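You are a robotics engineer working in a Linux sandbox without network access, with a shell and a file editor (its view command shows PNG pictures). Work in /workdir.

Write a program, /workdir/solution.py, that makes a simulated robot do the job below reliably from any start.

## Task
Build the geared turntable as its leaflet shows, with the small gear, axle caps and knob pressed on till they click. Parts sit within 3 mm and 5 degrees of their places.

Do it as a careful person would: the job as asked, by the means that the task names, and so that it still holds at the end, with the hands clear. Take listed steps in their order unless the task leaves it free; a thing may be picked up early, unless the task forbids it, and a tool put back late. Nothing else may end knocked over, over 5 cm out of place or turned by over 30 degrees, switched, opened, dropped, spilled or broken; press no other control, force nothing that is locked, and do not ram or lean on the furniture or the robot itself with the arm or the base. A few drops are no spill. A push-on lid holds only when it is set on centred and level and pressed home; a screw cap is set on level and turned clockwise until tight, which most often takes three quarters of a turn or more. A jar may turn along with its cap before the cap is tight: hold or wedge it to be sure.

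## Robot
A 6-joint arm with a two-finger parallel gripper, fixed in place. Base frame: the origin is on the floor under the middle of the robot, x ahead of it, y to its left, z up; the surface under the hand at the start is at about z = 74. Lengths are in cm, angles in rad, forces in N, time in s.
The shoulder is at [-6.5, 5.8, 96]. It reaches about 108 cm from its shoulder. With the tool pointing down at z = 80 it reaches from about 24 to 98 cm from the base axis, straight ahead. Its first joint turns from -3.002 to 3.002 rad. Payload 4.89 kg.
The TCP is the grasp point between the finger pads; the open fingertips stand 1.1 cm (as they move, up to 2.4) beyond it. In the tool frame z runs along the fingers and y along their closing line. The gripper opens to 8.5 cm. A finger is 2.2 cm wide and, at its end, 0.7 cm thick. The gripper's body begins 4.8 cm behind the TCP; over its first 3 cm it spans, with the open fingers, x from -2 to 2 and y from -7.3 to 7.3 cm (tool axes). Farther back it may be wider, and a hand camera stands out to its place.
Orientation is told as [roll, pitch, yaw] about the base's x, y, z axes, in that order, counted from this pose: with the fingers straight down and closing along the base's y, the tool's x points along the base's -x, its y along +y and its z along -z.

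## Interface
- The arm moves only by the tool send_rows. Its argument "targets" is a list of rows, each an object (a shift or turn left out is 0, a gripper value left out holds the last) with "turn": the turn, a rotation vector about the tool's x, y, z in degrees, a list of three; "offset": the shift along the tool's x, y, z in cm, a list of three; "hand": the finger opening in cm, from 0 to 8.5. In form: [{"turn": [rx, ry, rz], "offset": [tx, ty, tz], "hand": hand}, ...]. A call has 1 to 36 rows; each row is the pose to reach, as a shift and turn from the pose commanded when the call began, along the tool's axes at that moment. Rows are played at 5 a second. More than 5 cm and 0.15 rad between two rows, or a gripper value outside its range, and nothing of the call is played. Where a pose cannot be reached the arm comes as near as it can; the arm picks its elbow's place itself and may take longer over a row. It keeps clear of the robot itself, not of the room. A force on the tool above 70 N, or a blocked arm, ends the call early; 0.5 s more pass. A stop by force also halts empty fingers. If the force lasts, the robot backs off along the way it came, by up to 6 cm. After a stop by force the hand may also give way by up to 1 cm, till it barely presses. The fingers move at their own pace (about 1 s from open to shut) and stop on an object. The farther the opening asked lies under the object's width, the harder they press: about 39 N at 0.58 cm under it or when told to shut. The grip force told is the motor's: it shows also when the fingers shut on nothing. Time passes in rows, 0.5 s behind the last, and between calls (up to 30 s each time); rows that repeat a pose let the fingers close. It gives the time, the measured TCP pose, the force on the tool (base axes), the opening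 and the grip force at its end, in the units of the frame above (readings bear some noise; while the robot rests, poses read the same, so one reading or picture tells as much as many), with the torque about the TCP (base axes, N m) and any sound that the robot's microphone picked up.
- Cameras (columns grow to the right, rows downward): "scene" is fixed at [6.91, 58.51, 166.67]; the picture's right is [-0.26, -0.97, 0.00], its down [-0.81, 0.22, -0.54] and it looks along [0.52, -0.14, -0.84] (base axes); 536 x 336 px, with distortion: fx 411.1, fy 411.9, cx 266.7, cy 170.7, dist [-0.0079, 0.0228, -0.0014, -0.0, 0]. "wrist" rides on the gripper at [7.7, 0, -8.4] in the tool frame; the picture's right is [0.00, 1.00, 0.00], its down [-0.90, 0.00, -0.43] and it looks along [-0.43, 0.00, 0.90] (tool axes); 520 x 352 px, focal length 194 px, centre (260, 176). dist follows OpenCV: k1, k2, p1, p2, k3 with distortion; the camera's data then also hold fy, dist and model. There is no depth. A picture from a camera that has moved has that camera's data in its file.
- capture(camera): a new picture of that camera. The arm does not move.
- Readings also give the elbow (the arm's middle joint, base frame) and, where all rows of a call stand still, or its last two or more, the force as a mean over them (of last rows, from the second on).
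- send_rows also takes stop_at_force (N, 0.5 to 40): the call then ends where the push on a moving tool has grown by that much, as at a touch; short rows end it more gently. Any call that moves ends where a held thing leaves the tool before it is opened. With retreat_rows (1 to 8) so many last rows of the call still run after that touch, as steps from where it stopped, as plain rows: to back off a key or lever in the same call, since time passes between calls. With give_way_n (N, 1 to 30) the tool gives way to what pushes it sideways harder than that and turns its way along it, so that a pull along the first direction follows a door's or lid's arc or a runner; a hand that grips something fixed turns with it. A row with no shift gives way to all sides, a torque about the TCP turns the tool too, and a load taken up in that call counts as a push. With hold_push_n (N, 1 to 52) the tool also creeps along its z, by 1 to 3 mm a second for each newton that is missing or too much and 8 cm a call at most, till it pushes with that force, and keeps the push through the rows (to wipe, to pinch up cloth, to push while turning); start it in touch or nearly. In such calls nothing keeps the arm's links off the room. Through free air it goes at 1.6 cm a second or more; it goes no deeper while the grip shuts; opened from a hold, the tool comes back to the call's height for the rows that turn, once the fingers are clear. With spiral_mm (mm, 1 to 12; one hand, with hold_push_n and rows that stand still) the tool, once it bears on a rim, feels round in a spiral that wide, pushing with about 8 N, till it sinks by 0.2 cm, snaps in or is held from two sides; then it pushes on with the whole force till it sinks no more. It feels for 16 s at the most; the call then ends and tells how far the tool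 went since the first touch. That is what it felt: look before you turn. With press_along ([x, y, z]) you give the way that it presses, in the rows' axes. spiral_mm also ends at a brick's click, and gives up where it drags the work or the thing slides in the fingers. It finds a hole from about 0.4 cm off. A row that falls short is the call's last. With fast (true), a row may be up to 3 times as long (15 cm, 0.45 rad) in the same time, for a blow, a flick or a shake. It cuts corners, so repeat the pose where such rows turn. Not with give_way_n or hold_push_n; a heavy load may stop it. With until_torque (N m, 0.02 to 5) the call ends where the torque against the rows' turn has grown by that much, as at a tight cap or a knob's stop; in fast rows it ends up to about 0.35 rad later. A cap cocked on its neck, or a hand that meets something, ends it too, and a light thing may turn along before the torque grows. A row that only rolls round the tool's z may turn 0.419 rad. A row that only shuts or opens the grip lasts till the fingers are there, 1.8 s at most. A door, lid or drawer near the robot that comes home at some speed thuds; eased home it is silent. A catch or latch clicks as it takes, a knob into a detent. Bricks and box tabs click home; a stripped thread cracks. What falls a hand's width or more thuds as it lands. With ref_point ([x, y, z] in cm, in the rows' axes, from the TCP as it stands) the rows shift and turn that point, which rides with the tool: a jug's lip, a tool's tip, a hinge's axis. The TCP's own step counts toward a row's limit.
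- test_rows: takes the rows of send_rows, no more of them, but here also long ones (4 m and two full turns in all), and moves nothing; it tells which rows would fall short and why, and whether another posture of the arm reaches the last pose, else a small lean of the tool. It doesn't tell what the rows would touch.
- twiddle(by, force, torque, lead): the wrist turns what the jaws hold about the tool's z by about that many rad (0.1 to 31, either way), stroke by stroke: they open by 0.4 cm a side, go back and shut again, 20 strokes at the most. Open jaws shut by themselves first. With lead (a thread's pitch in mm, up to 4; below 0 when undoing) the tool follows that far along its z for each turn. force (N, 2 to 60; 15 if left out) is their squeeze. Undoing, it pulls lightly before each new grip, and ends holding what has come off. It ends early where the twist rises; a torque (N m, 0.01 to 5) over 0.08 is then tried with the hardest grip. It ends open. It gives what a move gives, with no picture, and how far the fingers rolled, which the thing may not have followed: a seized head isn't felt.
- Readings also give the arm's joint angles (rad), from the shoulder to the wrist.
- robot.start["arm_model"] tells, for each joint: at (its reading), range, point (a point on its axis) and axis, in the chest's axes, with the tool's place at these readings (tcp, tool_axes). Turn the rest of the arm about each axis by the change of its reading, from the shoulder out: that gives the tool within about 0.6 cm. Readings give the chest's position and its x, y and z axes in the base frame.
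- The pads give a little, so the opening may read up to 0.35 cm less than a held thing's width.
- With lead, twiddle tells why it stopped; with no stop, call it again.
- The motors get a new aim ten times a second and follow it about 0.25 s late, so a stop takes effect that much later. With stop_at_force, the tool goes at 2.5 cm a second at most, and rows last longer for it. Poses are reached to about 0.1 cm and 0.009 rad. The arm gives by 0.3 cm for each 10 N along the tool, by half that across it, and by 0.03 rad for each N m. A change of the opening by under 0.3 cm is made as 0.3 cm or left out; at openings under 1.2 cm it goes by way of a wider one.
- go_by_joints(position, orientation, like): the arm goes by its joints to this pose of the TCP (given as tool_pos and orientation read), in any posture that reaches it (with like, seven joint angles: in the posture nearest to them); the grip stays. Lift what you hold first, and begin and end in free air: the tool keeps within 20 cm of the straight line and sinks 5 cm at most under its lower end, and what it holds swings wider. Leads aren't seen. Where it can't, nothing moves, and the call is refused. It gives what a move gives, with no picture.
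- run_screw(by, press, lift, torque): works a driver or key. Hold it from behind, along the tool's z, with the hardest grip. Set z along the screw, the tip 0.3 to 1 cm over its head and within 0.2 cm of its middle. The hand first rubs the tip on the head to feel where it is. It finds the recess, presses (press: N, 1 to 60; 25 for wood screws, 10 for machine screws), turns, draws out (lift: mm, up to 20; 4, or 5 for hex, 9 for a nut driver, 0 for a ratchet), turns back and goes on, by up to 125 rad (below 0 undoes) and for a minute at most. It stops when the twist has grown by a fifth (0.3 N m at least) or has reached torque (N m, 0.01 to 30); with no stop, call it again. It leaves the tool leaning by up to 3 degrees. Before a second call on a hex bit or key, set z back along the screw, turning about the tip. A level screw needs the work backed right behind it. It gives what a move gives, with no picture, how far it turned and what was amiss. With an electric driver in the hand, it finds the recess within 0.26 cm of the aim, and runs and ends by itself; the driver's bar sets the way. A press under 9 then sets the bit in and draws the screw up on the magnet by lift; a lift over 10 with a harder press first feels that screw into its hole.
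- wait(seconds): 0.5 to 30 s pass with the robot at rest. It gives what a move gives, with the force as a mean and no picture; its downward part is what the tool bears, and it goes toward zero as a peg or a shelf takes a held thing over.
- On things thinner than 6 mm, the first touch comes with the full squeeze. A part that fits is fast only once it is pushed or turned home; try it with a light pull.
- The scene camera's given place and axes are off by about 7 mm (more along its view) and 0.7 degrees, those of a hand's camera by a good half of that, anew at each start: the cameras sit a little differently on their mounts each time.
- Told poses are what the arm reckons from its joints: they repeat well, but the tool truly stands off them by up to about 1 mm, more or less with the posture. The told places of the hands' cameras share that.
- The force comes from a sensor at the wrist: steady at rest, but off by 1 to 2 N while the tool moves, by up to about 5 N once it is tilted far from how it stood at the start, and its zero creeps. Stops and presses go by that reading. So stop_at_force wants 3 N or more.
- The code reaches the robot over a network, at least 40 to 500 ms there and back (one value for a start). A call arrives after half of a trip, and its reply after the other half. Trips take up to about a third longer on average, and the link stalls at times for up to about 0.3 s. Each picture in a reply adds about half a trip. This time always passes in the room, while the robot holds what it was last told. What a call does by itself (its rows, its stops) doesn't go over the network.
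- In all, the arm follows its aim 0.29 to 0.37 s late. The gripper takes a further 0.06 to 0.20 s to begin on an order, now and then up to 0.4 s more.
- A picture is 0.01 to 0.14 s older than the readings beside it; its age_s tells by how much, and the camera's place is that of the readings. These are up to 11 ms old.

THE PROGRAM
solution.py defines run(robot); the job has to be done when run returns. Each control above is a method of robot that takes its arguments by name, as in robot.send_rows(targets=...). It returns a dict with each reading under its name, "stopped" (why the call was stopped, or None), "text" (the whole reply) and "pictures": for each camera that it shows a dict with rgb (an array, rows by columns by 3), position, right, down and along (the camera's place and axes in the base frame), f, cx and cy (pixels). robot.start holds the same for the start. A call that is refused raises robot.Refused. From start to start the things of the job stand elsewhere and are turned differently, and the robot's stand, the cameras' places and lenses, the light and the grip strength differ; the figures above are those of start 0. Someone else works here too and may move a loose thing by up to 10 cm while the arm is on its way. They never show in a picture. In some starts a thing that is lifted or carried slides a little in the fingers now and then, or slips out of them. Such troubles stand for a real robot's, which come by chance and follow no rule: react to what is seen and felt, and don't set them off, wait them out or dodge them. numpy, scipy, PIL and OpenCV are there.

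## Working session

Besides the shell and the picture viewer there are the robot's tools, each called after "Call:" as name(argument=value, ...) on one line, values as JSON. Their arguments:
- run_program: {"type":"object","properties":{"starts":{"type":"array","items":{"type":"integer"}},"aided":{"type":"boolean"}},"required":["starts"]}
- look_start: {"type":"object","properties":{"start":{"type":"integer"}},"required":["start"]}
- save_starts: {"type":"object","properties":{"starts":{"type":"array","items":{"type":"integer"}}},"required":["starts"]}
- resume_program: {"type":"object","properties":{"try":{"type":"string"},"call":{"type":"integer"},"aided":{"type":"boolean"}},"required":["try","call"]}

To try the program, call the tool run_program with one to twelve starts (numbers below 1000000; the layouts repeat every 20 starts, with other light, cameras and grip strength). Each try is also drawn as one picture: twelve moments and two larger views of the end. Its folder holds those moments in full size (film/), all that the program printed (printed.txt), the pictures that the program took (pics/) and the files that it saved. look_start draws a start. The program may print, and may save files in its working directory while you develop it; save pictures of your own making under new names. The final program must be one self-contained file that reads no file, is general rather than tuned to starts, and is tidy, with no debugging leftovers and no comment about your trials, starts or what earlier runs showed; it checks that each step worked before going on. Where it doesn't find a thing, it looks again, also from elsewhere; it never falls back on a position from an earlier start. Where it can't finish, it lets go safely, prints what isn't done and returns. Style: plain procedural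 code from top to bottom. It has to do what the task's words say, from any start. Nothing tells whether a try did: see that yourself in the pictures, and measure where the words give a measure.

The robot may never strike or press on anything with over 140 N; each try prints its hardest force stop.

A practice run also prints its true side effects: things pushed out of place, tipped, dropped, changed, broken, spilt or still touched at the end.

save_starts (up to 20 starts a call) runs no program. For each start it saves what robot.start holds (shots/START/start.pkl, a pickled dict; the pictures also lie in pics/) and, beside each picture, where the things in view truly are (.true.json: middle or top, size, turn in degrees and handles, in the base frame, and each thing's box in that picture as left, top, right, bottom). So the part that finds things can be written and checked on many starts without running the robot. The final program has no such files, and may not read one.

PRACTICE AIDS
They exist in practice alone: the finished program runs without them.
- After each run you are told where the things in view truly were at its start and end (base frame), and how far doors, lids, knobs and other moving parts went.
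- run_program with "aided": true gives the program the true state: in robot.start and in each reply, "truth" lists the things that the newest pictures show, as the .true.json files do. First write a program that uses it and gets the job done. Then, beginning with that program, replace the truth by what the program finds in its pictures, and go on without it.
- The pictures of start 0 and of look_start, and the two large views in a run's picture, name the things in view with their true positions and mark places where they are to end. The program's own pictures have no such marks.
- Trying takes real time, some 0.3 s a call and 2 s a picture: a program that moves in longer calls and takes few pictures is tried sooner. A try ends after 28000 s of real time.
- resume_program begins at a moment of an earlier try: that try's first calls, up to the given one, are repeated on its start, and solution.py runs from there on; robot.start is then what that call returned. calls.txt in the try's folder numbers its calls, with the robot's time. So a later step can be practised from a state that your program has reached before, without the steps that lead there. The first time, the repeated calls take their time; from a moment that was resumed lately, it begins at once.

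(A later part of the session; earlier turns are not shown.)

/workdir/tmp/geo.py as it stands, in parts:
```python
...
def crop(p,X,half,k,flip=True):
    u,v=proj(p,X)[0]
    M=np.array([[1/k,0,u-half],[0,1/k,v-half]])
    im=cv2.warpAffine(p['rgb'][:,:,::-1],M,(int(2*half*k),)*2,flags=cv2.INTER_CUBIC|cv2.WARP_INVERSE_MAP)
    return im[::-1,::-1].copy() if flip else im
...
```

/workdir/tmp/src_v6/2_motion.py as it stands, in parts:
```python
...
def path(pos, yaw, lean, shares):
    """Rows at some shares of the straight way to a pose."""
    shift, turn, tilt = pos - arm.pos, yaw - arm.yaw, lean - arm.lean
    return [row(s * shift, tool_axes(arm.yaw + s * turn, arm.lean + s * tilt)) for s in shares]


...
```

```bash
cd /workdir && sed -n 1101,1641p solution.py
```

```text
        gap = gaps_to(xy, others).min() - radius
        place_cost = 0.02 * apart(xy, held_pose()) + 0.1 * max(0, 5.0 - gap) ** 2 + 20 * max(0, 1.0 - gap)
        for turn in np.array([0, 1, -1, 2, -2, 3, -3]) * (0.2 if lean < -0.5 else 0.5):
            yaw = azimuth(xy) + turn
            pos = np.array([*xy, TABLE + min(arm.held.sag, 1.0)]) - tool_axes(yaw, lean) @ arm.held.offset
            cost = place_cost + 0.15 * abs(turn)
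            if cost < best[0] and within_reach(pos + [0, 0, 10], yaw, lean):
                wrist = pos - 25.0 * tool_axes(yaw, lean)[:, 2]
                outside = max(0, off_ground(wrist)) * (lean < -0.5)
                room_left = clearance(pos, yaw, lean, arm.opening + 1.0, others)
                cost += 2.0 - room_left + 20 * max(0, 0.5 - room_left) + 0.3 * outside
                best = min(best, (cost, xy, yaw), key=lambda plan: plan[0])
    if best[1] is None:
        raise Setback('there is no room to set it down')
    return best[1:]


def put_down(lean):
    """Set the held part down on the table with the tool at this lean."""
    xy, yaw = free_place(lean)
    kind, sag = arm.held.kind, arm.held.sag
    rise()
    carry_to([*xy, CRUISE + sag], yaw, max(lean, 0.0))
    if lean < 0:
        carry_to([*xy, CRUISE + sag], yaw, lean)
    carry_to([*xy, TABLE + sag + 2.0], yaw, lean, stride=1.0, stop_at_force=6)
    if not arm.reply['stopped']:
        shift_by([0, 0, -sag - 2.5], stride=0.2, stop_at_force=4)
    if not sag:
        pose = np.array([*xy, TABLE, held_pose()[3]])
        room.loose.append(SimpleNamespace(kind=kind, pose=pose, quality=1.0))
    else:
        arm.lost_at = np.array([*xy, TABLE])
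    let_go()


def carry_to(point, yaw, lean=0.0, **options):
    """Bring the held part to a point."""
    move(np.array(point) - tool_axes(yaw, lean) @ arm.held.offset, yaw, lean, **options)


# ---------------------------------------------------------------------------------------------
# Standing up a part that has fallen.
# ---------------------------------------------------------------------------------------------
LEAN_RANGE = (-1.15, 0.5)


def stray_blobs(view, kind):
    """Patches of a part's colour that nothing known accounts for, and the view without the known things."""
    by_colour = BODIES[kind][0] != 'not wood'
    known = [(thing.kind, thing.pose) for thing in room.loose
             if thing.quality > (GOOD_FIT if thing.kind == kind else FAIR_FIT)] + mounted_parts()
    bodies = [body_points(*part, 0.15) for part in known
              if part[0] == kind or not by_colour or (part[0], kind) == ('rocket', 'cap')]
    view = without(view, bodies + ([] if by_colour else [base_points(room.base, 0.3)]))
    blobs = find_blobs(view, kind)
    return [blob for blob in blobs if off_ground(blob.place) < 25 and apart(blob.place, SWIVEL) < 99], view


def search_deck(view, kind):
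    """The pose of a dark part that stands flat on the dark deck, found by its edges; or None."""
    view = without(view, [body_points(*part, 0.1) for part in mounted_parts()])
    guesses = [on_base((x, y)) for x in np.arange(-6.5, 14, 2.9) for y in np.arange(-6.5, 7, 2.6)]
    fits = [fit_shape(view, kind, guess, reach=1.6) for guess in guesses]
    pins = [on_base(spot) for spot in (*AXLES, MIDDLE, KNOB_SHAFT, BAY)]
    fits = [(pose, quality) for pose, quality in fits if min(apart(pose, pin) for pin in pins) > 1.2
            and all(apart(pose, place) > SIZE[other][0] + 0.8 for other, place in mounted_parts())
            and in_sight(view, body_points(kind, pose)).mean() > 0.6]
    pose, quality = max(fits, key=lambda fit: fit[1], default=(None, 0.0))
    return pose if quality > 0.5 else None


def inspect(kind, place):
    """Look at a stray from three sides; gives its middle, its axes and the views, or None if it is none."""
    sightings = []
    for turn in (0.0, -1.5, 1.5):
        blobs, view = stray_blobs(look_over(place, 12.2 + 0.8 * max(SIZE[kind]), 6.0, turn, -2.5), kind)
        blobs = [blob for blob in blobs if apart(blob.place, place) < 5 + SIZE[kind][0]]
        if blobs:
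            sightings.append((view, min(blobs, key=lambda blob: apart(blob.place, place))))
            place = sightings[0][1].place
        elif not sightings:
            return None
    if len(sightings) < 2:
        return None
    middle, axes, error = fit_stray(kind, sightings)
    lowest = middle[2] + (hull_points(kind) @ axes[2]).min()
    allowed = 0.5 * len(sightings) + (0.2 if BODIES[kind][0] == 'not wood' else 0.5)
    others = obstacles()
    support = others[gaps_to(middle, others) < max(SIZE[kind]), 3].max(initial=TABLE)
    if error > allowed or not TABLE - 0.7 < lowest < support + 1.5:
        return None
    if np.hypot(*axes[:2, 2]) * SIZE[kind][0] < 0.45 and abs(axes[2, 2]) > 0.8:
        way = np.sign(axes[2, 2])
        axes = Rotation.from_euler('z', np.arctan2(axes[1, 0], axes[0, 0])).as_matrix() * [1, way, way]
    return middle, axes, [view for view, _ in sightings]


def plan_righting(kind, middle, axes):
    """How to grip a stray across its axis, and the lean at which to set it down.

    One that is upside down is first laid on its side.
    """
    width, top, others = GRIPS[kind][0], axes[:, 2], obstacles()
    floor = max(TABLE, middle[2] + (hull_points(kind) @ axes[2]).min())
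    plans = []
    for yaw in azimuth(middle) - 0.2 + np.arange(-2.9, 2.91, 0.05):
        across = np.append(heading(yaw + np.pi / 2), 0.0) @ axes
        askew = np.sort(np.abs(across[:2]))[0] + abs(across[2]) if kind == 'battery' else abs(across[2])
        tilt = (np.arctan2(-top[:2] @ heading(yaw), top[2]) + 0.6) % (2 * np.pi) - 0.6
        turn = tilt if tilt < 2.4 else tilt - (1.5 if kind in ('sun', 'planet') else np.pi / 2)
        for lean in (0.0, 0.25, LEAN_RANGE[1]):
            tips = np.array([*middle[:2], max(middle[2] - 0.6, floor + 0.15 + 1.1 * np.sin(lean))])
            tips[:2] += RING_WALL * heading(yaw + np.pi / 2) * (kind == 'ring')
            if lean:
                shallow = tips[2] + 0.6 - (2 * middle[2] - floor)
                tips[:2] += np.clip(shallow / np.tan(lean), 0.0, 0.5) * heading(yaw)
            pos = tips - tip_length(width) * tool_axes(yaw, lean)[:, 2]
            if askew < 0.4 and within_reach(pos + [0, 0, 10], yaw, lean):
                release = np.clip(lean - turn, *LEAN_RANGE)
                gap = clearance(pos, yaw, lean, width + SPARE, others)
                cost = (4 * askew + 2 * abs(lean - turn - release) + 5 * max(0, 0.6 - gap)
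                        + 0.3 * lean + 0.05 * abs(yaw - azimuth(middle)))
                plans.append((cost, pos, yaw, lean, release))
    plan = best_plan(plans)
    if not plan:
        raise Setback('it has fallen out of reach')
    return plan


def right(kind, middle, axes):
    """Grip a stray, turn it toward upright and set it on the table; gives where its top then points.

    One that is hemmed in is only drawn toward the open.
    """
    width, half_height = GRIPS[kind][0], (hull_points(kind) @ axes[2]).max()
    pos, yaw, lean, release = plan_righting(kind, middle, axes)
    gap = clearance(pos, yaw, lean, width + SPARE, obstacles())
    arm.lost_at = middle
    if gap > -0.1:
        travel([*pos[:2], max(CRUISE + 2.5, pos[2] + half_height + 3.5)], yaw, hand=width + SPARE)
        move(arm.pos, yaw, lean)
        move(pos + (half_height + 2.0) * UP, yaw, lean, stride=1.0, stop_at_force=6)
        if not arm.reply['stopped']:
            shift_by(pos - arm.pos, stride=0.3, stop_at_force=4)
    if gap <= -0.1 or arm.pos[2] > pos[2] + half_height:
        drag_out(kind, middle, half_height)
        return axes[:, 2]
    if arm.reply['stopped']:
        shift_by(0.2 * UP)
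    set_hand(0)
    gripped = 0.5 * width < arm.opening < width + (1.0 if kind == 'ring' else 0.5)
    offset, top = arm.rot.T @ (middle - arm.pos), arm.rot.T @ axes[:, 2]
    if gripped:
        shift_by(0.8 * UP, stride=0.2, stop_at_force=8)
    if not gripped or arm.reply['stopped']:
        let_go()
        raise Setback('it cannot be lifted' if gripped else 'the grip missed')
    arm.held = SimpleNamespace(kind=kind, width=arm.opening, sag=np.hypot(SIZE[kind][0], SIZE[kind][1] / 2),
                               turn=0.0, offset=offset)
    put_down(release)
    top = arm.rot @ top
    move(arm.pos, arm.yaw, 0.0)
    return top


def stand_up(kind, place):
    """Turn a stray until it stands upright on the table; gives it, or None if there is none.

    Where its two ends look alike, one is taken for the top until its face shows otherwise.
    """
    top = UP
    for _ in range(8):
        found = inspect(kind, place)
        if found is None:
            return None
        middle, axes, views = found
        room.loose = [other for other in room.loose if apart(other.pose, middle) > 1 + max(SIZE[kind]) / 2]
        flat = abs(axes[2, 2]) > 0.8 and middle[2] < TABLE + SIZE[kind][1] / 2 + 0.7
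        pose, quality = fit_shape(views[0], kind, [*middle[:2], TABLE, 0.0])
        if kind in ('sun', 'rocket'):
            top = axes[:, 2]
        elif kind == 'battery':
            top = 0.1 * top + axes[:, 2] * battery_top(views, middle, axes[:, 2])
        elif flat or kind in ('ring', 'platter'):
            top = -UP if upturned(views[0], kind, pose) else UP
        if axes[:, 2] @ top < 0:
            axes = axes * [1, -1, -1]
        if flat and axes[2, 2] > 0 and quality > FAINT_FIT:
            return SimpleNamespace(kind=kind, pose=pose, quality=quality, inspected=True)
        top = right(kind, middle, axes)
        place = arm.lost_at
    arm.lost_at = None
    raise Setback('it will not stand upright')


def retrieve(kind, views, near, within):
    """Stand up a stray that some views show, trying the nearest patches first; None if there is none."""
    places = [blob.place for view in views for blob in stray_blobs(view, kind)[0]]
    places = [place for place in places if apart(place, near) < within]
    for _ in range(5):
        if not places:
            break
        place = min(places, key=lambda place: apart(place, near))
        places = [other for other in places if apart(other, place) > 3.0]
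        thing = stand_up(kind, place)
        if thing:
            return thing
    return None


def find_lost(kind, near):
    """Look for a part that got away, around where that happened and on the base.

    Gives None if it isn't there, or if it stands upright and so has joined the listed parts.
    """
    views, known = [look_over(near, 22.0, 0.0)], list(room.loose)
    scan(views[0])
    from_base = apart(near, on_base(DECK_MIDDLE))
    arrived = any(thing.kind == kind and thing.quality > CLEAR_FITS[kind] and not among(thing, known)
                  for thing in room.loose)
    for turn in (0.0, 1.7) if from_base < (18 if arrived else 30) else ():
        views.append(look_over(on_base(DECK_MIDDLE), 17.0 + 0.5 * SIZE[kind][1], 0.0, turn))
        sight_base(views[-1])
        pose = search_deck(views[-1], kind) if kind in ('knob', 'bearing') else None
        if pose is not None:
            right(kind, pose[:3] + UP * SIZE[kind][1] / 2, np.eye(3))
            if arm.lost_at[2] > DECK:
                raise Setback('it was hemmed in')
            return stand_up(kind, arm.lost_at)
    if arrived:
        return retrieve(kind, views[1:], on_base(DECK_MIDDLE), 14)
    return retrieve(kind, views, near, 25)


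def locate(kind):
    """An upright part of a kind: the one that got away, a listed one, or any that a search finds."""
    thing = None if arm.lost_at is None else find_lost(kind, arm.lost_at)
    arm.lost_at = None
    thing = thing or seek(kind)
    for radius in (50, 68, 42):
        if not thing:
            views = survey(radius)
            thing = seek(kind) or retrieve(kind, views, room.base, 70)
        if not thing and radius == 50:
            thing = find_lost(kind, on_base(DECK_MIDDLE)) or seek(kind)
    arm.lost_at = None
    if not thing:
        room.mistaken = []
        raise Setback('none is to be found')
    return thing


def fetch(kind):
    """Take a part with the tool upright; one that needs a leaning tool is first stood nearer."""
    take(locate(kind))
    if arm.lean > 0.07:
        put_down(arm.lean)
        take(locate(kind))
    if arm.lean > 0.07:
        raise Setback('it cannot be taken from above')


# ---------------------------------------------------------------------------------------------
# Mounting a part.
# ---------------------------------------------------------------------------------------------
# Heights of a part's foot over the deck: where it first meets its place, and where it is home.
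MEET = {'knob': 1.4, 'battery': 0.0, 'sun': 1.4, 'bearing': 1.95, 'planet': 1.3, 'cap': 1.95,
        'ring': 1.25, 'platter': 3.0, 'rocket': 5.0}
SEAT = {'knob': 0.1, 'battery': -1.6, 'sun': 0.1, 'bearing': 0.1, 'planet': 0.1, 'cap': 1.3,
        'ring': 0.0, 'platter': 2.4, 'rocket': 3.5}
PRESS_FITS = ('knob', 'sun', 'bearing', 'cap')
HARDEST_PRESS = 51


def sight_base(view):
    """Measure anew where the base is, by its deck or else by the disc that covers the deck.

    Tells whether it was near its old place; if not, it is searched for in the whole view.
    """
    cover = top_cover()
    bodies = [body_points(*part, 0.1) for part in mounted_parts() if part[0] not in ('ring', 'platter')]
    view = without(view, bodies if cover != 'platter' else [])
    if cover:
        pose, quality = fit_shape(view, cover, on_base(MIDDLE, SEAT[cover]), reach=1.0)
    else:
        pose, quality = fit_shape(view, 'base', room.base, reach=0.7, swing=0.03, free_z=True)
    near = quality > 0.42 if cover else quality > GOOD_FIT and abs(pose[2] - DECK) < 1.0
    if not near:
        pose, quality = find_base(view, 'covered base' if cover else 'base')
    if near or quality > GOOD_FIT:
        room.base = np.array([*pose[:2], DECK, pose[3]])
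    return near


def check_grip(view):
    """Make sure that the held part has not slid between the fingers."""
    expected = held_pose()
    pose, quality = fit_shape(view, arm.held.kind, expected, reach=0.4, swing=0.1)
    if quality < FAINT_FIT or apart(pose, expected) > 0.13:
        raise Setback('it slid between the fingers')
    arm.held.turn += pose[3] - expected[3]


def mounting_yaw(spot, direction=None, period=None):
    """A yaw that keeps the hand clear; it also turns the held part to a direction, if one is given."""
    kind = arm.held.kind
    place = on_base(spot, SEAT[kind])
    yaws = azimuth(place) + np.arange(-2.0, 2.01, 0.125)
    if period:
        yaws += wrap(direction - arm.held.turn - yaws, period)
    others = obstacles()
    others = others[np.linalg.norm(others[:, :2] - place[:2], axis=1) > 0.1]

    def cost(yaw):
        pos = place[:3] - tool_axes(yaw) @ arm.held.offset
        gap = clearance(pos, yaw, 0.0, arm.opening + 1.0, others)
        return 3 * max(0, 1.0 - gap) + 0.15 * abs(yaw - azimuth(place))

    return min(yaws, key=cost)


def hover(spot, yaw):
    """Hold the part near its place and measure the base; gives the view."""
    kind = arm.held.kind
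    first = (6.5, 7.0) if kind == 'platter' else (4.0, 0.0)
    for beyond, height in (first, first, (9.0, 16.0), first):
        carry_to([*(on_base(spot)[:2] + beyond * heading(yaw)), CRUISE + height], yaw)
        view = look()
        check_grip(view)
        view = without(view, [] if kind == 'ring' else [held_outline()])
        if sight_base(view) and (beyond, height) == first:
            return view
    raise Setback('the base is not to be seen')


def tooth_direction(view, kind, spot):
    """The direction of a tooth of a mounted gear, and how well the gear was seen."""
    pose, quality = fit_shape(view, kind, on_base(spot, SEAT[kind]), reach=0.2)
    return pose[3], quality


def required_turn(view, spot):
    """The direction in which the held part has to point, and after which turn that repeats."""
    if arm.held.kind == 'battery':
        return room.base[3], np.pi / 2
    if arm.held.kind == 'planet':
        sun, _ = tooth_direction(view, 'sun', MIDDLE)
        outward = room.base[3] + np.arctan2(spot[1], spot[0])
        mesh = SUN_TEETH * (outward - sun) - np.pi
        return outward + np.pi + mesh / PLANET_TEETH, 2 * np.pi / PLANET_TEETH
    if arm.held.kind == 'ring':
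        total = 0
        for axle, angle in zip(AXLES, AXLE_ANGLES):
            planet, quality = tooth_direction(view, 'planet', axle)
            outward = room.base[3] + angle
            mesh = RING_TEETH * outward - PLANET_TEETH * (outward - planet) + np.pi
            total += quality ** 2 * np.exp(1j * mesh)
        return np.angle(total) / RING_TEETH, 2 * np.pi / RING_TEETH
    return None, None


def height_over_seat():
    return held_pose()[2] - DECK - SEAT[arm.held.kind]


def lower():
    """Lower the held part until it bears."""
    shift_by([0, 0, -height_over_seat() - 0.25], stride=0.15, stop_at_force=4)


def feel_round():
    """Spiral under a light push until the held part sinks."""
    send([{}] * 3, hold_push_n=10, spiral_mm=3)


def twist(teeth):
    """Turn the held gear to and fro about its own axis under a light push, so that it meshes."""
    swing = np.degrees(np.pi / teeth)
    rows = [{'turn': [0, 0, 0.3 * step * swing]} for step in (1, 2, 3, 2, 1, 0, -1, -2, -3, -2, -1, 0, 0)]
    send(rows, hold_push_n=4, ref_point=arm.held.offset.tolist())


def insert(place, yaw):
    """Set the held part into its place, as far as a light push takes it."""
    kind, arm.clicked = arm.held.kind, False
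    carry_to([*place[:2], DECK + max(MEET[kind] + 0.6, 2.8)], yaw, stride=1.5)
    lower()
    if kind in PRESS_FITS:
        if height_over_seat() > 0.15:
            feel_round()
            if not arm.reply['stopped']:
                raise Setback('it does not find its pin')
        return
    for _ in range(2):
        if height_over_seat() > 0.2:
            feel_round()
        if height_over_seat() > 0.2 and kind in ('planet', 'ring'):
            twist(PLANET_TEETH if kind == 'planet' else RING_TEETH)
    if height_over_seat() > 0.2:
        raise Setback('it does not go in')


def press_home(kind, foot):
    """Press a part that sits on its pin home with the fingertips; the force rises only while it sticks."""
    top = DECK + SEAT[kind] + SIZE[kind][1]
    opening = 1.2 if kind == 'bearing' else 0.0
    move([*foot[:2], foot[2] + SIZE[kind][1] + 0.9 + tip_length(opening)], stride=1.0)
    set_hand(opening)
    shift_by([0, 0, top + tip_length(opening) - 0.4 - arm.pos[2]], stride=0.2, stop_at_force=4)
    home, force, over = False, 15, arm.pos[2] - tip_length(opening) - top
    while not home and over > -0.3 and force <= HARDEST_PRESS:
        send([{}] * 8, hold_push_n=force, give_way_n=2)
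        before, over = over, arm.pos[2] - tip_length(opening) - top
        stuck = before - over < 0.2
        home = -0.3 < over < 0.15 and (arm.clicked or (stuck and (kind == 'bearing' or force == HARDEST_PRESS)))
        force += 9 * stuck
    rise()
    if not home:
        arm.lost_at = foot[:3]
        raise Setback('it does not go home')


def look_at_place(kind, spot, turn):
    """A slanting view of a place on the base, which is measured anew."""
    yaw = arm.yaw + turn * np.sign(azimuth(room.base) - arm.yaw)
    height = max(arm.pos[2], CRUISE + 2.5, DECK + SEAT[kind] + SIZE[kind][1] + 4.0)
    travel([*(on_base(spot)[:2] + 4.0 * heading(yaw)), height], yaw)
    view = look()
    if kind not in ('ring', 'platter'):
        sight_base(view)
    return view


def pose_on_pin(kind, spot):
    """The pose of a part that sits somewhere on its pin, or None."""
    view = look_at_place(kind, spot, 0.0)
    places = [on_base(spot, height) for height in np.linspace(SEAT[kind], MEET[kind], 5)]
    fits = [fit_shape(view, kind, place, reach=0.15) for place in places]
    pose, quality = max(fits, key=lambda fit: fit[1])
    if quality < GOOD_FIT or apart(pose, places[0]) > 0.3 or upturned(view, kind, pose):
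        return None
    return on_base(spot, MEET[kind])


def check_mounted(kind, spot):
    """Make sure that a part sits in its place, looking from another side if need be."""
    large = kind in ('ring', 'platter')
    for turn in (0.0, 1.3, 1.3):
        view = look_at_place(kind, spot, turn)
        place = on_base(spot, SEAT[kind])
        pose, quality = fit_shape(view, kind, place, reach=0.6)
        if quality > (FAINT_FIT if large else 0.48) and apart(pose, place) < (0.8 if large else 0.35):
            room.mounted.append((kind, spot))
            return
    arm.lost_at = place[:3]
    raise Setback('it is not seen in its place')


def set_in(kind, spot):
    """Fetch a part, set it into its place and let go; gives its pose."""
    fetch(kind)
    view = hover(spot, mounting_yaw(spot))
    place = on_base(spot, SEAT[kind])
    yaw = mounting_yaw(spot, *required_turn(view, spot))
    if abs(yaw - arm.yaw) > 0.3:
        carry_to([*place[:2], CRUISE], yaw)
    insert(place, yaw)
    pose, arm.held = held_pose(), None
    set_hand(arm.opening + 1.0)
    return pose


def mount(kind, spot):
    """One step of the leaflet; a part that an earlier attempt left on its pin is only pressed home."""
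    foot = None
    if kind in PRESS_FITS and arm.lost_at is not None and apart(arm.lost_at, on_base(spot)) < 3.0:
        foot = pose_on_pin(kind, spot)
    if foot is None:
        foot = set_in(kind, spot)
    if kind in PRESS_FITS:
        press_home(kind, foot)
    check_mounted(kind, spot)
    arm.lost_at = None


# ---------------------------------------------------------------------------------------------
# The job.
# ---------------------------------------------------------------------------------------------
STEPS = ([('knob', KNOB_SHAFT), ('battery', BAY), ('sun', MIDDLE)]
         + [(kind, axle) for kind in ('bearing', 'planet', 'cap') for axle in AXLES]
         + [('ring', MIDDLE), ('platter', MIDDLE), ('rocket', MIDDLE)])


def free_hand():
    """Stand whatever is held on the table, rise and look what has changed."""
    for _ in range(3):
        try:
            if arm.held:
                put_down(arm.lean)
            move([*arm.pos[:2], max(arm.pos[2], CRUISE + 7.0)], stride=2.0)
            if room.base is not None and arm.lost_at is None:
                scan(look())
            return
        except (Setback, arm.robot.Refused) as reason:
            print(f'Freeing the hand: {reason}')


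def attempt(what, tries, step, *arguments):
    """Try a step a few times; tells whether it worked."""
    for _ in range(tries):
        try:
            step(*arguments)
            return True
        except (Setback, arm.robot.Refused) as reason:
            print(f'{what}: {reason}')
            free_hand()
    return False


def survey_kit():
    """Find the base, calibrate the wrist camera on it and list the loose parts."""
    search_base()
    arm.ground += list(base_points(room.base)[:4, :2])
    calibrate()
    survey(50)


def run(robot):
    arm.robot = robot
    note(robot.start)
    arm.ground = [arm.pos[:2]]
    if not attempt('base', 5, survey_kit):
        print('Not done: the base was not found, nothing is built.')
        return
    for number, (kind, spot) in enumerate(STEPS):
        if not attempt(kind, 14, mount, kind, spot):
            print('Not done:', ', '.join(kind for kind, _ in STEPS[number:]))
            return
    shift_by([0, 0, 8.0])
    print('The turntable is built.')
```

```bash
cd /workdir && cp solution.py tmp/solution_final_v6.py && md5sum solution.py
```

```text
72e0b4e26e2f640fb313a2760ccbab0a  solution.py
```

Call:
run_program(starts=[140,141,142,143,144,145,146,147,148,149])

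```text
start 140: the program ran to its end; ended at 946 s after 480 calls; force stops 0; side effects: none; picture: runs/031_start140/film.png
truly, at the start (base frame, cm): turntable base middle [62.6, 40.0, 76.8], turned -42.0 degrees; battery middle [50.8, 27.8, 76.0], turned -162.0 degrees; axle bearing middle [36.4, 58.2, 74.3], turned -94.0 degrees; planet gear middle [63.6, 69.5, 74.5], turned -37.0 degrees; axle bearing middle [55.6, 56.3, 74.3], turned 27.0 degrees; planet gear middle [45.0, 66.2, 74.5], turned -72.0 degrees; axle bearing middle [50.6, 75.1, 74.3], turned -136.0 degrees; planet gear middle [41.3, 43.2, 74.5], turned 168.0 degrees; ring gear middle [90.1, 11.0, 75.5], turned -103.0 degrees; platter middle [79.9, 48.7, 75.3], turned -48.0 degrees; model rocket middle [93.3, 39.5, 78.2], turned -84.0 degrees; axle cap middle [67.8, 63.2, 74.5], turned -83.0 degrees; axle cap middle [39.0, 35.7, 74.5], turned -139.0 degrees; axle cap middle [40.4, 62.1, 74.5], turned -103.0 degrees; small gear middle [30.6, 47.2, 75.0], turned 75.0 degrees; speed knob middle [62.5, 21.9, 74.9], turned -41.0 degrees
truly, at the end (base frame, cm): turntable base middle [62.7, 40.0, 76.8], turned -42.0 degrees; battery middle [71.2, 37.0, 78.0], turned -131.0 degrees; ring gear middle [60.2, 42.5, 79.1], turned -76.0 degrees; platter middle [60.3, 42.5, 81.3], turned -40.0 degrees; model rocket middle [60.3, 42.5, 85.4], turned -68.0 degrees; speed knob middle [65.8, 31.0, 78.7], turned -36.0 degrees; turntable leaflet middle [89.3, 67.7, 87.3], turned -47.0 degrees
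battery: it does not go in
bearing: it does not stand where it was seen
planet: it slipped out of the fingers
cap: it slipped in the fingers
The turntable is built.

start 141: the program ran to its end; ended at 798 s after 393 calls; force stops 0; side effects: none; picture: runs/031_start141/film.png
truly, at the start (base frame, cm): turntable base middle [62.3, 25.8, 76.8], turned 101.0 degrees; battery middle [97.3, 30.0, 76.0], turned -157.0 degrees; axle bearing middle [45.7, 73.8, 74.3], turned 34.0 degrees; planet gear middle [65.9, 49.1, 74.5], turned 127.0 degrees; axle bearing middle [38.1, 44.4, 74.3], turned -132.0 degrees; planet gear middle [42.8, 57.2, 74.5], turned 53.0 degrees; axle bearing middle [43.9, 45.9, 74.3], turned 120.0 degrees; planet gear middle [49.5, 67.7, 74.5], turned -154.0 degrees; ring gear middle [82.9, 2.4, 75.5], turned 15.0 degrees; platter middle [80.8, 41.1, 75.3], turned -135.0 degrees; model rocket middle [64.0, 64.6, 78.2], turned 10.0 degrees; axle cap middle [31.5, 33.0, 74.5], turned -44.0 degrees; axle cap middle [52.8, 62.1, 74.5], turned 58.0 degrees; axle cap middle [47.4, 54.4, 74.5], turned 146.0 degrees; small gear middle [70.3, 54.5, 75.0], turned -120.0 degrees; speed knob middle [71.3, 9.3, 74.9], turned 88.0 degrees
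truly, at the end (base frame, cm): turntable base middle [62.4, 25.8, 76.8], turned 101.0 degrees; battery middle [57.4, 33.3, 78.0], turned -170.0 degrees; ring gear middle [63.1, 22.5, 79.1], turned 60.0 degrees; platter middle [63.1, 22.4, 81.3], turned -142.0 degrees; model rocket middle [63.1, 22.4, 85.4], turned -17.0 degrees; speed knob middle [65.3, 34.8, 78.7], turned 110.0 degrees
The turntable is built.

start 142: the program ran to its end; ended at 790 s after 359 calls; force stops 0; side effects: none; picture: runs/031_start142/film.png
truly, at the start (base frame, cm): turntable base middle [68.3, 1.5, 76.8], turned -91.0 degrees; battery middle [51.7, -8.1, 76.0], turned 86.0 degrees; axle bearing middle [76.2, 22.5, 74.3], turned 128.0 degrees; planet gear middle [76.8, 30.5, 74.5], turned 28.0 degrees; axle bearing middle [88.0, 30.2, 74.3], turned -179.0 degrees; planet gear middle [80.4, 43.6, 74.5], turned 42.0 degrees; axle bearing middle [66.6, 35.0, 74.3], turned 64.0 degrees; planet gear middle [50.3, 20.0, 74.5], turned -86.0 degrees; ring gear middle [66.3, -28.9, 75.5], turned -80.0 degrees; platter middle [87.9, -4.1, 75.3], turned 15.0 degrees; model rocket middle [88.6, 23.9, 78.2], turned -84.0 degrees; axle cap middle [64.3, 27.3, 74.5], turned 57.0 degrees; axle cap middle [57.3, 20.3, 74.5], turned -91.0 degrees; axle cap middle [53.1, 9.2, 74.5], turned -137.0 degrees; small gear middle [91.2, 9.2, 75.0], turned -63.0 degrees; speed knob middle [59.4, -16.3, 74.9], turned 166.0 degrees
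truly, at the end (base frame, cm): turntable base middle [68.2, 1.5, 76.8], turned -91.0 degrees; battery middle [71.5, -6.8, 78.0], turned 89.0 degrees; ring gear middle [68.3, 5.0, 79.1], turned -50.0 degrees; platter middle [68.4, 5.0, 81.3], turned 22.0 degrees; model rocket middle [68.4, 5.0, 85.4], turned -97.0 degrees; speed knob middle [63.4, -6.7, 78.7], turned 178.0 degrees; turntable leaflet middle [109.8, 3.9, 87.3], turned -91.0 degrees
The turntable is built.

start 143: the program ran to its end; ended at 714 s after 368 calls; force stops 0; side effects: none; picture: runs/031_start143/film.png
truly, at the start (base frame, cm): turntable base middle [44.9, 36.3, 76.8], turned -129.0 degrees; battery middle [71.3, 12.1, 76.0], turned -113.0 degrees; axle bearing middle [26.0, 40.8, 74.3], turned -79.0 degrees; planet gear middle [54.0, 52.6, 74.5], turned 45.0 degrees; axle bearing middle [64.2, 30.7, 74.3], turned 134.0 degrees; planet gear middle [40.2, 58.0, 74.5], turned -66.0 degrees; axle bearing middle [32.1, 73.8, 74.3], turned 27.0 degrees; planet gear middle [38.0, 68.2, 74.5], turned 142.0 degrees; ring gear middle [94.2, 25.7, 75.5], turned 61.0 degrees; platter middle [76.7, 40.4, 75.3], turned 130.0 degrees; model rocket middle [55.4, 23.3, 78.2], turned 120.0 degrees; axle cap middle [54.3, 71.2, 74.5], turned -7.0 degrees; axle cap middle [28.3, 30.2, 74.5], turned -156.0 degrees; axle cap middle [20.9, 45.5, 74.5], turned 77.0 degrees; small gear middle [35.3, 52.9, 75.0], turned 105.0 degrees; speed knob middle [84.8, 11.8, 74.9], turned -20.0 degrees
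truly, at the end (base frame, cm): turntable base middle [45.0, 36.2, 76.8], turned -129.0 degrees; battery middle [42.3, 27.7, 78.0], turned -39.0 degrees; ring gear middle [47.2, 39.1, 79.1], turned 70.0 degrees; platter middle [47.3, 39.1, 81.3], turned 145.0 degrees; model rocket middle [47.3, 39.0, 85.4], turned 138.0 degrees; speed knob middle [36.1, 32.7, 78.7], turned 20.0 degrees
platter: it slipped out of the fingers
The turntable is built.

start 144: the program ran to its end; ended at 816 s after 411 calls; force stops 0; side effects: none; picture: runs/031_start144/film.png
truly, at the start (base frame, cm): turntable base middle [60.0, 27.1, 76.8], turned -91.0 degrees; battery middle [74.6, 0.6, 76.0], turned -51.0 degrees; axle bearing middle [51.4, 11.6, 74.3], turned 91.0 degrees; planet gear middle [68.8, 59.4, 74.5], turned -78.0 degrees; axle bearing middle [86.6, 43.9, 74.3], turned -31.0 degrees; planet gear middle [75.4, 37.3, 74.5], turned -159.0 degrees; axle bearing middle [61.1, 44.8, 74.3], turned 87.0 degrees; planet gear middle [57.8, 50.5, 74.5], turned 95.0 degrees; ring gear middle [50.9, -15.0, 75.5], turned -149.0 degrees; platter middle [78.8, 18.4, 75.3], turned -103.0 degrees; model rocket middle [44.4, 52.6, 78.2], turned -52.0 degrees; axle cap middle [80.9, 60.4, 74.5], turned -32.0 degrees; axle cap middle [64.5, 51.7, 74.5], turned 20.0 degrees; axle cap middle [37.9, 56.4, 74.5], turned 68.0 degrees; small gear middle [69.7, 47.3, 75.0], turned -67.0 degrees; speed knob middle [64.6, 10.3, 74.9], turned 44.0 degrees
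truly, at the end (base frame, cm): turntable base middle [60.0, 27.1, 76.8], turned -91.0 degrees; battery middle [63.3, 18.8, 78.0], turned -91.0 degrees; ring gear middle [60.1, 30.7, 79.1], turned -110.0 degrees; platter middle [60.2, 30.7, 81.3], turned -88.0 degrees; model rocket middle [60.2, 30.7, 85.4], turned -75.0 degrees; speed knob middle [55.3, 18.8, 78.7], turned 55.0 degrees; turntable leaflet middle [102.9, 36.2, 87.3], turned -99.0 degrees
planet: it slid between the fingers
The turntable is built.

start 145: the program ran to its end; ended at 879 s after 434 calls; force stops 0; side effects: none; picture: runs/031_start145/film.png
truly, at the start (base frame, cm): turntable base middle [71.5, 7.0, 76.8], turned -90.0 degrees; battery middle [95.5, 3.0, 76.0], turned -122.0 degrees; axle bearing middle [91.4, 21.2, 74.3], turned -160.0 degrees; planet gear middle [85.5, 34.7, 74.5], turned 54.0 degrees; axle bearing middle [75.4, 52.1, 74.3], turned 13.0 degrees; planet gear middle [60.0, 25.9, 74.5], turned -24.0 degrees; axle bearing middle [59.1, 7.0, 74.3], turned 162.0 degrees; planet gear middle [66.9, 49.7, 74.5], turned 146.0 degrees; ring gear middle [65.5, -30.2, 75.5], turned -39.0 degrees; platter middle [93.4, -14.5, 75.3], turned 151.0 degrees; model rocket middle [61.8, 34.4, 78.2], turned -75.0 degrees; axle cap middle [96.4, 8.8, 74.5], turned -164.0 degrees; axle cap middle [69.9, 24.0, 74.5], turned -38.0 degrees; axle cap middle [72.8, 30.1, 74.5], turned 153.0 degrees; small gear middle [84.2, 48.6, 75.0], turned -118.0 degrees; speed knob middle [60.3, -7.1, 74.9], turned 100.0 degrees
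truly, at the end (base frame, cm): turntable base middle [71.3, 6.8, 76.8], turned -90.0 degrees; battery middle [74.7, -1.5, 78.0], turned -91.0 degrees; ring gear middle [71.5, 10.3, 79.1], turned -4.0 degrees; platter middle [71.5, 10.3, 81.3], turned 170.0 degrees; model rocket middle [71.5, 10.3, 85.4], turned -97.0 degrees; speed knob middle [66.6, -1.5, 78.7], turned 107.0 degrees; turntable leaflet middle [113.9, 19.0, 87.3], turned -94.0 degrees
sun: it slipped out of the fingers
The turntable is built.

start 146: the program ran to its end; ended at 725 s after 357 calls; force stops 0; side effects: none; picture: runs/031_start146/film.png
truly, at the start (base frame, cm): turntable base middle [62.9, 17.0, 76.8], turned 143.0 degrees; battery middle [85.9, 16.4, 76.0], turned -158.0 degrees; axle bearing middle [32.3, 30.3, 74.3], turned 140.0 degrees; planet gear middle [54.6, 40.3, 74.5], turned 104.0 degrees; axle bearing middle [72.7, 42.8, 74.3], turned -51.0 degrees; planet gear middle [48.8, 31.9, 74.5], turned -130.0 degrees; axle bearing middle [44.7, 51.5, 74.3], turned -98.0 degrees; planet gear middle [49.5, 61.3, 74.5], turned -99.0 degrees; ring gear middle [83.8, -5.8, 75.5], turned 100.0 degrees; platter middle [81.4, 30.8, 75.3], turned -155.0 degrees; model rocket middle [52.5, 51.1, 78.2], turned 178.0 degrees; axle cap middle [34.1, 24.2, 74.5], turned 91.0 degrees; axle cap middle [29.5, 51.0, 74.5], turned 46.0 degrees; axle cap middle [41.5, 58.3, 74.5], turned -133.0 degrees; small gear middle [67.6, 51.5, 75.0], turned 171.0 degrees; speed knob middle [65.9, 35.4, 74.9], turned 55.0 degrees
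truly, at the end (base frame, cm): turntable base middle [62.8, 16.9, 76.8], turned 144.0 degrees; battery middle [54.1, 19.1, 78.0], turned -126.0 degrees; ring gear middle [65.8, 14.9, 79.1], turned 117.0 degrees; platter middle [65.8, 15.0, 81.3], turned -163.0 degrees; model rocket middle [65.7, 15.0, 85.4], turned 145.0 degrees; speed knob middle [58.9, 25.6, 78.7], turned 49.0 degrees
The turntable is built.

start 147: the program ran to its end; ended at 823 s after 371 calls; force stops 0; side effects: none; picture: runs/031_start147/film.png
truly, at the start (base frame, cm): turntable base middle [47.1, 46.8, 76.8], turned -49.0 degrees; battery middle [59.0, 34.2, 76.0], turned -32.0 degrees; axle bearing middle [28.6, 79.9, 74.3], turned 51.0 degrees; planet gear middle [66.1, 65.5, 74.5], turned -44.0 degrees; axle bearing middle [21.3, 49.0, 74.3], turned -45.0 degrees; planet gear middle [30.7, 58.5, 74.5], turned 28.0 degrees; axle bearing middle [58.3, 63.5, 74.3], turned -101.0 degrees; planet gear middle [13.5, 76.4, 74.5], turned -156.0 degrees; ring gear middle [78.6, 26.0, 75.5], turned 140.0 degrees; platter middle [72.4, 48.9, 75.3], turned -57.0 degrees; model rocket middle [18.6, 57.0, 78.2], turned 38.0 degrees; axle cap middle [27.1, 71.8, 74.5], turned 179.0 degrees; axle cap middle [28.6, 46.5, 74.5], turned 27.0 degrees; axle cap middle [18.1, 70.3, 74.5], turned 148.0 degrees; small gear middle [58.0, 53.9, 75.0], turned 48.0 degrees; speed knob middle [55.2, 25.8, 74.9], turned 145.0 degrees
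truly, at the end (base frame, cm): turntable base middle [47.1, 46.7, 76.8], turned -48.0 degrees; battery middle [55.2, 42.8, 78.0], turned -49.0 degrees; ring gear middle [44.8, 49.3, 79.1], turned 172.0 degrees; platter middle [44.7, 49.2, 81.3], turned -41.0 degrees; model rocket middle [44.7, 49.2, 85.4], turned 11.0 degrees; speed knob middle [49.2, 37.4, 78.7], turned 159.0 degrees; turntable leaflet middle [71.1, 84.7, 87.3], turned -47.0 degrees
The turntable is built.

start 148: the program ran to its end; ended at 812 s after 389 calls; force stops 0; side effects: none; picture: runs/031_start148/film.png
truly, at the start (base frame, cm): turntable base middle [64.5, 25.0, 76.8], turned -44.0 degrees; battery middle [78.9, 15.9, 76.0], turned 4.0 degrees; axle bearing middle [43.4, 46.9, 74.3], turned 8.0 degrees; planet gear middle [68.2, 43.9, 74.5], turned 81.0 degrees; axle bearing middle [57.4, 69.7, 74.3], turned 120.0 degrees; planet gear middle [30.4, 58.8, 74.5], turned -99.0 degrees; axle bearing middle [42.2, 15.6, 74.3], turned -53.0 degrees; planet gear middle [48.8, 43.0, 74.5], turned -141.0 degrees; ring gear middle [97.6, 12.5, 75.5], turned -2.0 degrees; platter middle [84.5, 29.4, 75.3], turned -45.0 degrees; model rocket middle [73.9, 5.8, 78.2], turned 171.0 degrees; axle cap middle [45.7, 51.7, 74.5], turned -33.0 degrees; axle cap middle [47.1, 17.0, 74.5], turned 99.0 degrees; axle cap middle [33.3, 24.0, 74.5], turned 73.0 degrees; small gear middle [37.6, 38.4, 75.0], turned -30.0 degrees; speed knob middle [54.7, 9.7, 74.9], turned 160.0 degrees
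truly, at the end (base frame, cm): turntable base middle [64.5, 24.9, 76.8], turned -45.0 degrees; battery middle [72.7, 21.4, 78.0], turned 45.0 degrees; ring gear middle [62.1, 27.4, 79.1], turned -27.0 degrees; platter middle [62.2, 27.3, 81.3], turned -39.0 degrees; model rocket middle [62.2, 27.3, 85.4], turned -167.0 degrees; speed knob middle [67.2, 15.8, 78.7], turned 165.0 degrees; turntable leaflet middle [91.4, 52.7, 87.3], turned -39.0 degrees
The turntable is built.

start 149: the program ran to its end; ended at 755 s after 376 calls; force stops 0; side effects: none; picture: runs/031_start149/film.png
truly, at the start (base frame, cm): turntable base middle [59.7, 30.3, 76.8], turned -48.0 degrees; battery middle [69.6, 17.7, 76.0], turned -6.0 degrees; axle bearing middle [47.2, 67.6, 74.3], turned 148.0 degrees; planet gear middle [41.0, 35.8, 74.5], turned 11.0 degrees; planet gear middle [48.9, 55.1, 74.5], turned -115.0 degrees; axle bearing middle [51.7, 45.9, 74.3], turned -132.0 degrees; planet gear middle [38.1, 51.8, 74.5], turned 64.0 degrees; ring gear middle [99.1, 16.9, 75.5], turned 46.0 degrees; platter middle [83.5, 34.2, 75.3], turned -132.0 degrees; model rocket middle [79.0, 14.0, 78.2], turned -66.0 degrees; axle cap middle [42.2, 44.7, 74.5], turned -102.0 degrees; axle cap middle [24.5, 43.9, 74.5], turned -79.0 degrees; axle cap middle [28.9, 38.1, 74.5], turned 53.0 degrees; small gear middle [46.8, 24.5, 75.0], turned -8.0 degrees; speed knob middle [63.8, 11.7, 74.9], turned -34.0 degrees
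truly, at the end (base frame, cm): turntable base middle [59.5, 30.0, 76.8], turned -49.0 degrees; battery middle [67.4, 25.9, 78.0], turned 40.0 degrees; ring gear middle [57.3, 32.7, 79.1], turned 6.0 degrees; platter middle [57.3, 32.7, 81.3], turned -128.0 degrees; model rocket middle [57.2, 32.6, 85.4], turned -44.0 degrees; speed knob middle [61.4, 20.7, 78.7], turned -25.0 degrees; turntable leaflet middle [90.7, 56.6, 87.3], turned -40.0 degrees
sun: it does not stand where it was seen
The turntable is built.
```

```bash
cd /workdir; md5sum solution.py; ls runs/031_start140 runs/031_start140/film; for s in 140 141 142 143 144 145 146 147 148 149; do echo "== $s"; cat runs/031_start$s/printed.txt; grep -c -i snap runs/031_start$s/calls.txt; done; head -20 runs/031_start140/calls.txt
```

```text
72e0b4e26e2f640fb313a2760ccbab0a  solution.py
runs/031_start140:
calls.txt
film
film.png
pics
printed.txt
solution.py

runs/031_start140/film:
00_0s.png
01_50s.png
02_80s.png
03_119s.png
04_163s.png
05_230s.png
06_287s.png
07_405s.png
08_501s.png
09_693s.png
10_812s.png
11_946s.png
== 140
battery: it does not go in
bearing: it does not stand where it was seen
planet: it slipped out of the fingers
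cap: it slipped in the fingers
The turntable is built.
0
== 141
The turntable is built.
0
== 142
The turntable is built.
0
== 143
platter: it slipped out of the fingers
The turntable is built.
0
== 144
planet: it slid between the fingers
The turntable is built.
0
== 145
sun: it slipped out of the fingers
The turntable is built.
0
== 146
The turntable is built.
0
== 147
The turntable is built.
0
== 148
The turntable is built.
0
== 149
sun: it does not stand where it was seen
The turntable is built.
0
1 0.1 s capture
2 19.9 s send_rows
3 20.0 s capture
4 24.9 s send_rows
5 25.0 s capture
6 30.8 s send_rows
7 30.9 s capture
8 34.0 s send_rows
9 34.0 s capture
10 39.9 s send_rows
11 40.0 s capture
12 44.5 s send_rows
13 44.6 s capture
14 49.9 s send_rows
15 50.0 s capture
16 53.7 s send_rows
17 53.8 s capture
18 58.3 s send_rows
19 58.4 s capture
20 62.0 s send_rows
```

View /workdir/runs/031_start140/film.png

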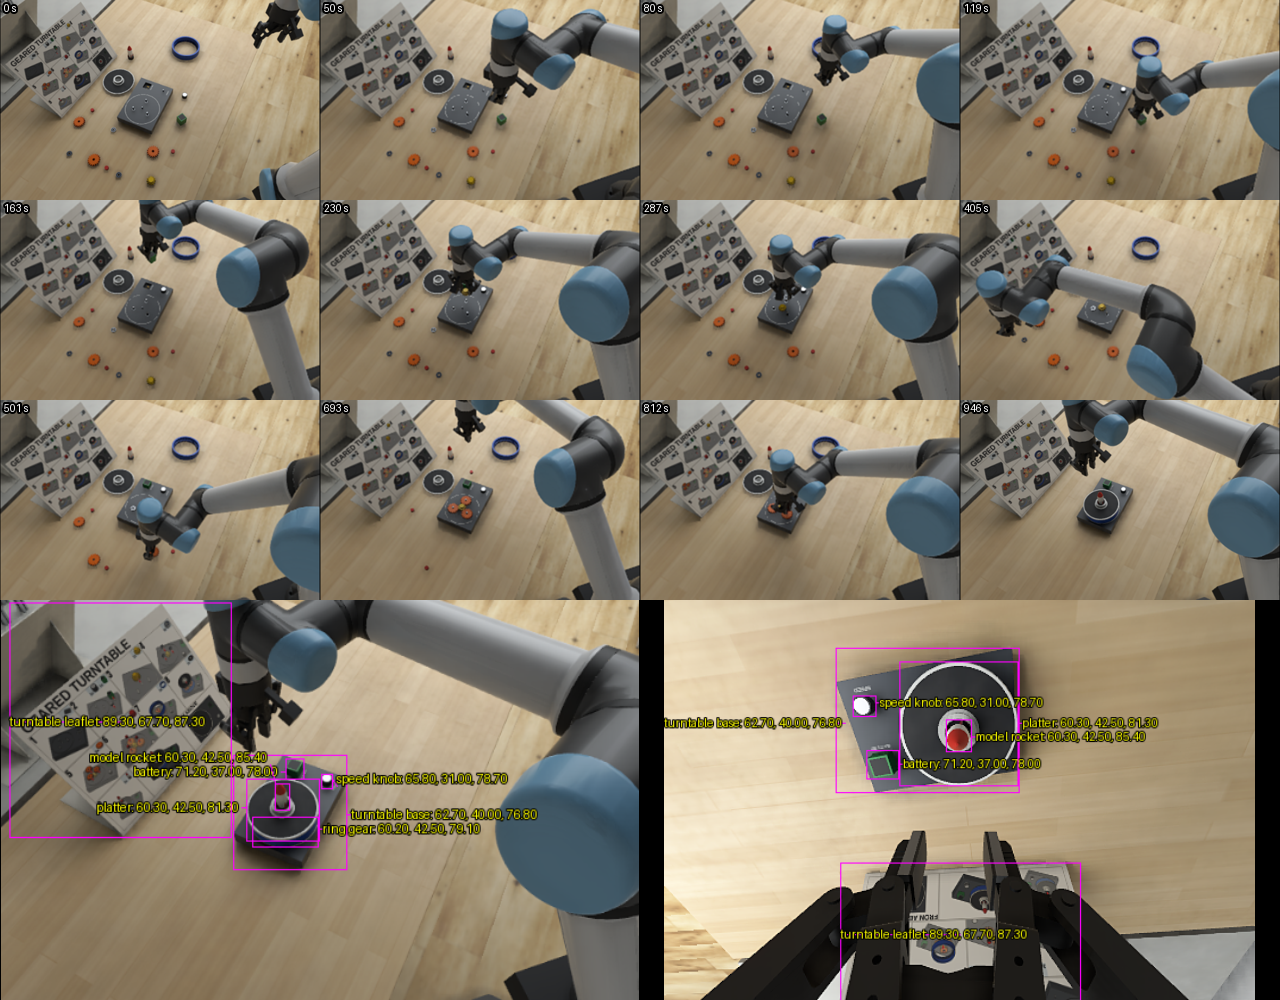

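```bash
cd /workdir && ls runs/031_start140/pics | wc -l; ls runs/031_start140/pics | tail -32; tail -70 runs/031_start141/calls.txt | tr '\n' ';'; cat runs/031_start140/pics/$(ls runs/031_start140/pics | grep json | tail -1)
```

```text
230
468_wrist.json
468_wrist.png
471_wrist.json
471_wrist.png
478_wrist.json
478_wrist.png
480_wrist.json
480_wrist.png
483_wrist.json
483_wrist.png
487_wrist.json
487_wrist.png
490_wrist.json
490_wrist.png
496_wrist.json
496_wrist.png
498_wrist.json
498_wrist.png
501_wrist.json
501_wrist.png
506_wrist.json
506_wrist.png
514_wrist.json
514_wrist.png
517_wrist.json
517_wrist.png
521_wrist.json
521_wrist.png
524_wrist.json
524_wrist.png
529_wrist.json
529_wrist.png
324 674.6 s send_rows;325 682.6 s send_rows;326 682.7 s capture;327 685.0 s send_rows;328 687.4 s send_rows;329 695.0 s send_rows;330 696.4 s send_rows;331 697.7 s send_rows;332 699.1 s send_rows;333 701.2 s send_rows;334 703.5 s send_rows;335 705.9 s send_rows;336 707.4 s send_rows;337 708.6 s send_rows;338 710.0 s send_rows;339 710.1 s capture;340 713.0 s send_rows;341 713.1 s capture;342 715.2 s send_rows;343 718.6 s send_rows;344 718.7 s capture;345 719.9 s send_rows;346 721.9 s send_rows;347 723.5 s send_rows;348 723.6 s capture;349 725.6 s send_rows;350 728.8 s send_rows;351 728.9 s capture;352 731.0 s send_rows;353 736.1 s send_rows;354 737.3 s send_rows;355 738.8 s send_rows;356 740.4 s send_rows;357 740.5 s capture;358 743.1 s send_rows;359 743.2 s capture;360 745.2 s send_rows;361 748.8 s send_rows;362 748.9 s capture;363 750.1 s send_rows;364 751.9 s send_rows;365 754.1 s send_rows;366 754.2 s capture;367 756.2 s send_rows;368 758.8 s send_rows;369 759.0 s capture;370 761.6 s send_rows;371 764.4 s send_rows;372 765.8 s send_rows;373 767.1 s send_rows;374 768.5 s send_rows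;375 768.6 s capture;376 772.5 s send_rows;377 772.6 s capture;378 774.2 s send_rows;379 775.4 s send_rows;380 775.5 s capture;381 776.8 s send_rows;382 780.1 s send_rows;383 781.7 s send_rows;384 781.8 s capture;385 783.9 s send_rows;386 787.6 s send_rows;387 787.7 s capture;388 789.4 s send_rows;389 793.6 s send_rows;390 795.0 s send_rows;391 796.6 s send_rows;392 796.7 s capture;393 798.1 s send_rows;{"position": [57.18, 40.09, 102.04], "right": [-0.6186, 0.7857, -0.002], "down": [0.7086, 0.5589, 0.4309], "along": [0.3396, 0.2651, -0.9024], "f": 194.1, "cx": 260.0, "cy": 176.0, "age_s": 0.038}
```

```bash
cd /workdir && cat > tmp/inner.py <<'EOF'
"""inner.py RUN: for each start the last wrist picture that shows the gears inside the mounted ring."""
import sys, glob, os, re, json, numpy as np, cv2
from PIL import Image, ImageDraw
tiles=[]
for d in sorted(glob.glob(f'runs/{sys.argv[1]}_start*')):
    caps=[int(l.split()[0]) for l in open(d+'/calls.txt') if 'capture' in l]
    pics=sorted(glob.glob(d+'/pics/*.png'), key=lambda p:int(os.path.basename(p).split('_')[0]))
    pics=[p for p in pics if not os.path.basename(p).startswith('000')]
    assert len(pics)==len(caps),(d,len(pics),len(caps))
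    best=None
    for c,p in list(zip(caps,pics))[-40:]:
        im=np.asarray(Image.open(p).convert('RGB')).astype(float); L=np.log(im+6)
        a,b=L[...,0]-L[...,1],L[...,1]-L[...,2]
        orange=(a>0.5)&(b>0.2); blue=(b<-0.3)&(a<-0.05)
        n,lab,st,ce=cv2.connectedComponentsWithStats(cv2.morphologyEx(blue.astype(np.uint8),cv2.MORPH_CLOSE,np.ones((5,5))))
        if n<2: continue
        k=1+st[1:,4].argmax(); x,y,w,h,_=st[k]
        cnt=orange[y:y+h,x:x+w].sum()
        if cnt>0.12*w*h and w>120 and (best is None or w>0.85*best[3][2]): best=(c,p,cnt,(x,y,w,h))
    c,p,cnt,(x,y,w,h)=best
    print(d,'call',c,p)
    s=max(w,h)//2+8; cx,cy=x+w//2,y+h//2
    t=Image.open(p).convert('RGB').crop((cx-s,cy-s,cx+s,cy+s)).resize((300,300),Image.LANCZOS)
    ImageDraw.Draw(t).text((3,3),d.split('start')[1]+' call %d'%c,fill=(255,255,0)); tiles.append(t)
W=5; out=Image.new('RGB',(300*W,300*((len(tiles)+W-1)//W)))
for i,t in enumerate(tiles): out.paste(t,(300*(i%W),300*(i//W)))
out.save('tmp/inner.png')
EOF
python tmp/inner.py 031
```

```text
runs/031_start140 call 431 runs/031_start140/pics/480_wrist.png
runs/031_start141 call 357 runs/031_start141/pics/403_wrist.png
runs/031_start142 call 323 runs/031_start142/pics/369_wrist.png
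runs/031_start143 call 318 runs/031_start143/pics/362_wrist.png
runs/031_start144 call 375 runs/031_start144/pics/422_wrist.png
runs/031_start145 call 398 runs/031_start145/pics/448_wrist.png
runs/031_start146 call 321 runs/031_start146/pics/365_wrist.png
runs/031_start147 call 335 runs/031_start147/pics/383_wrist.png
runs/031_start148 call 353 runs/031_start148/pics/400_wrist.png
runs/031_start149 call 340 runs/031_start149/pics/386_wrist.png
```

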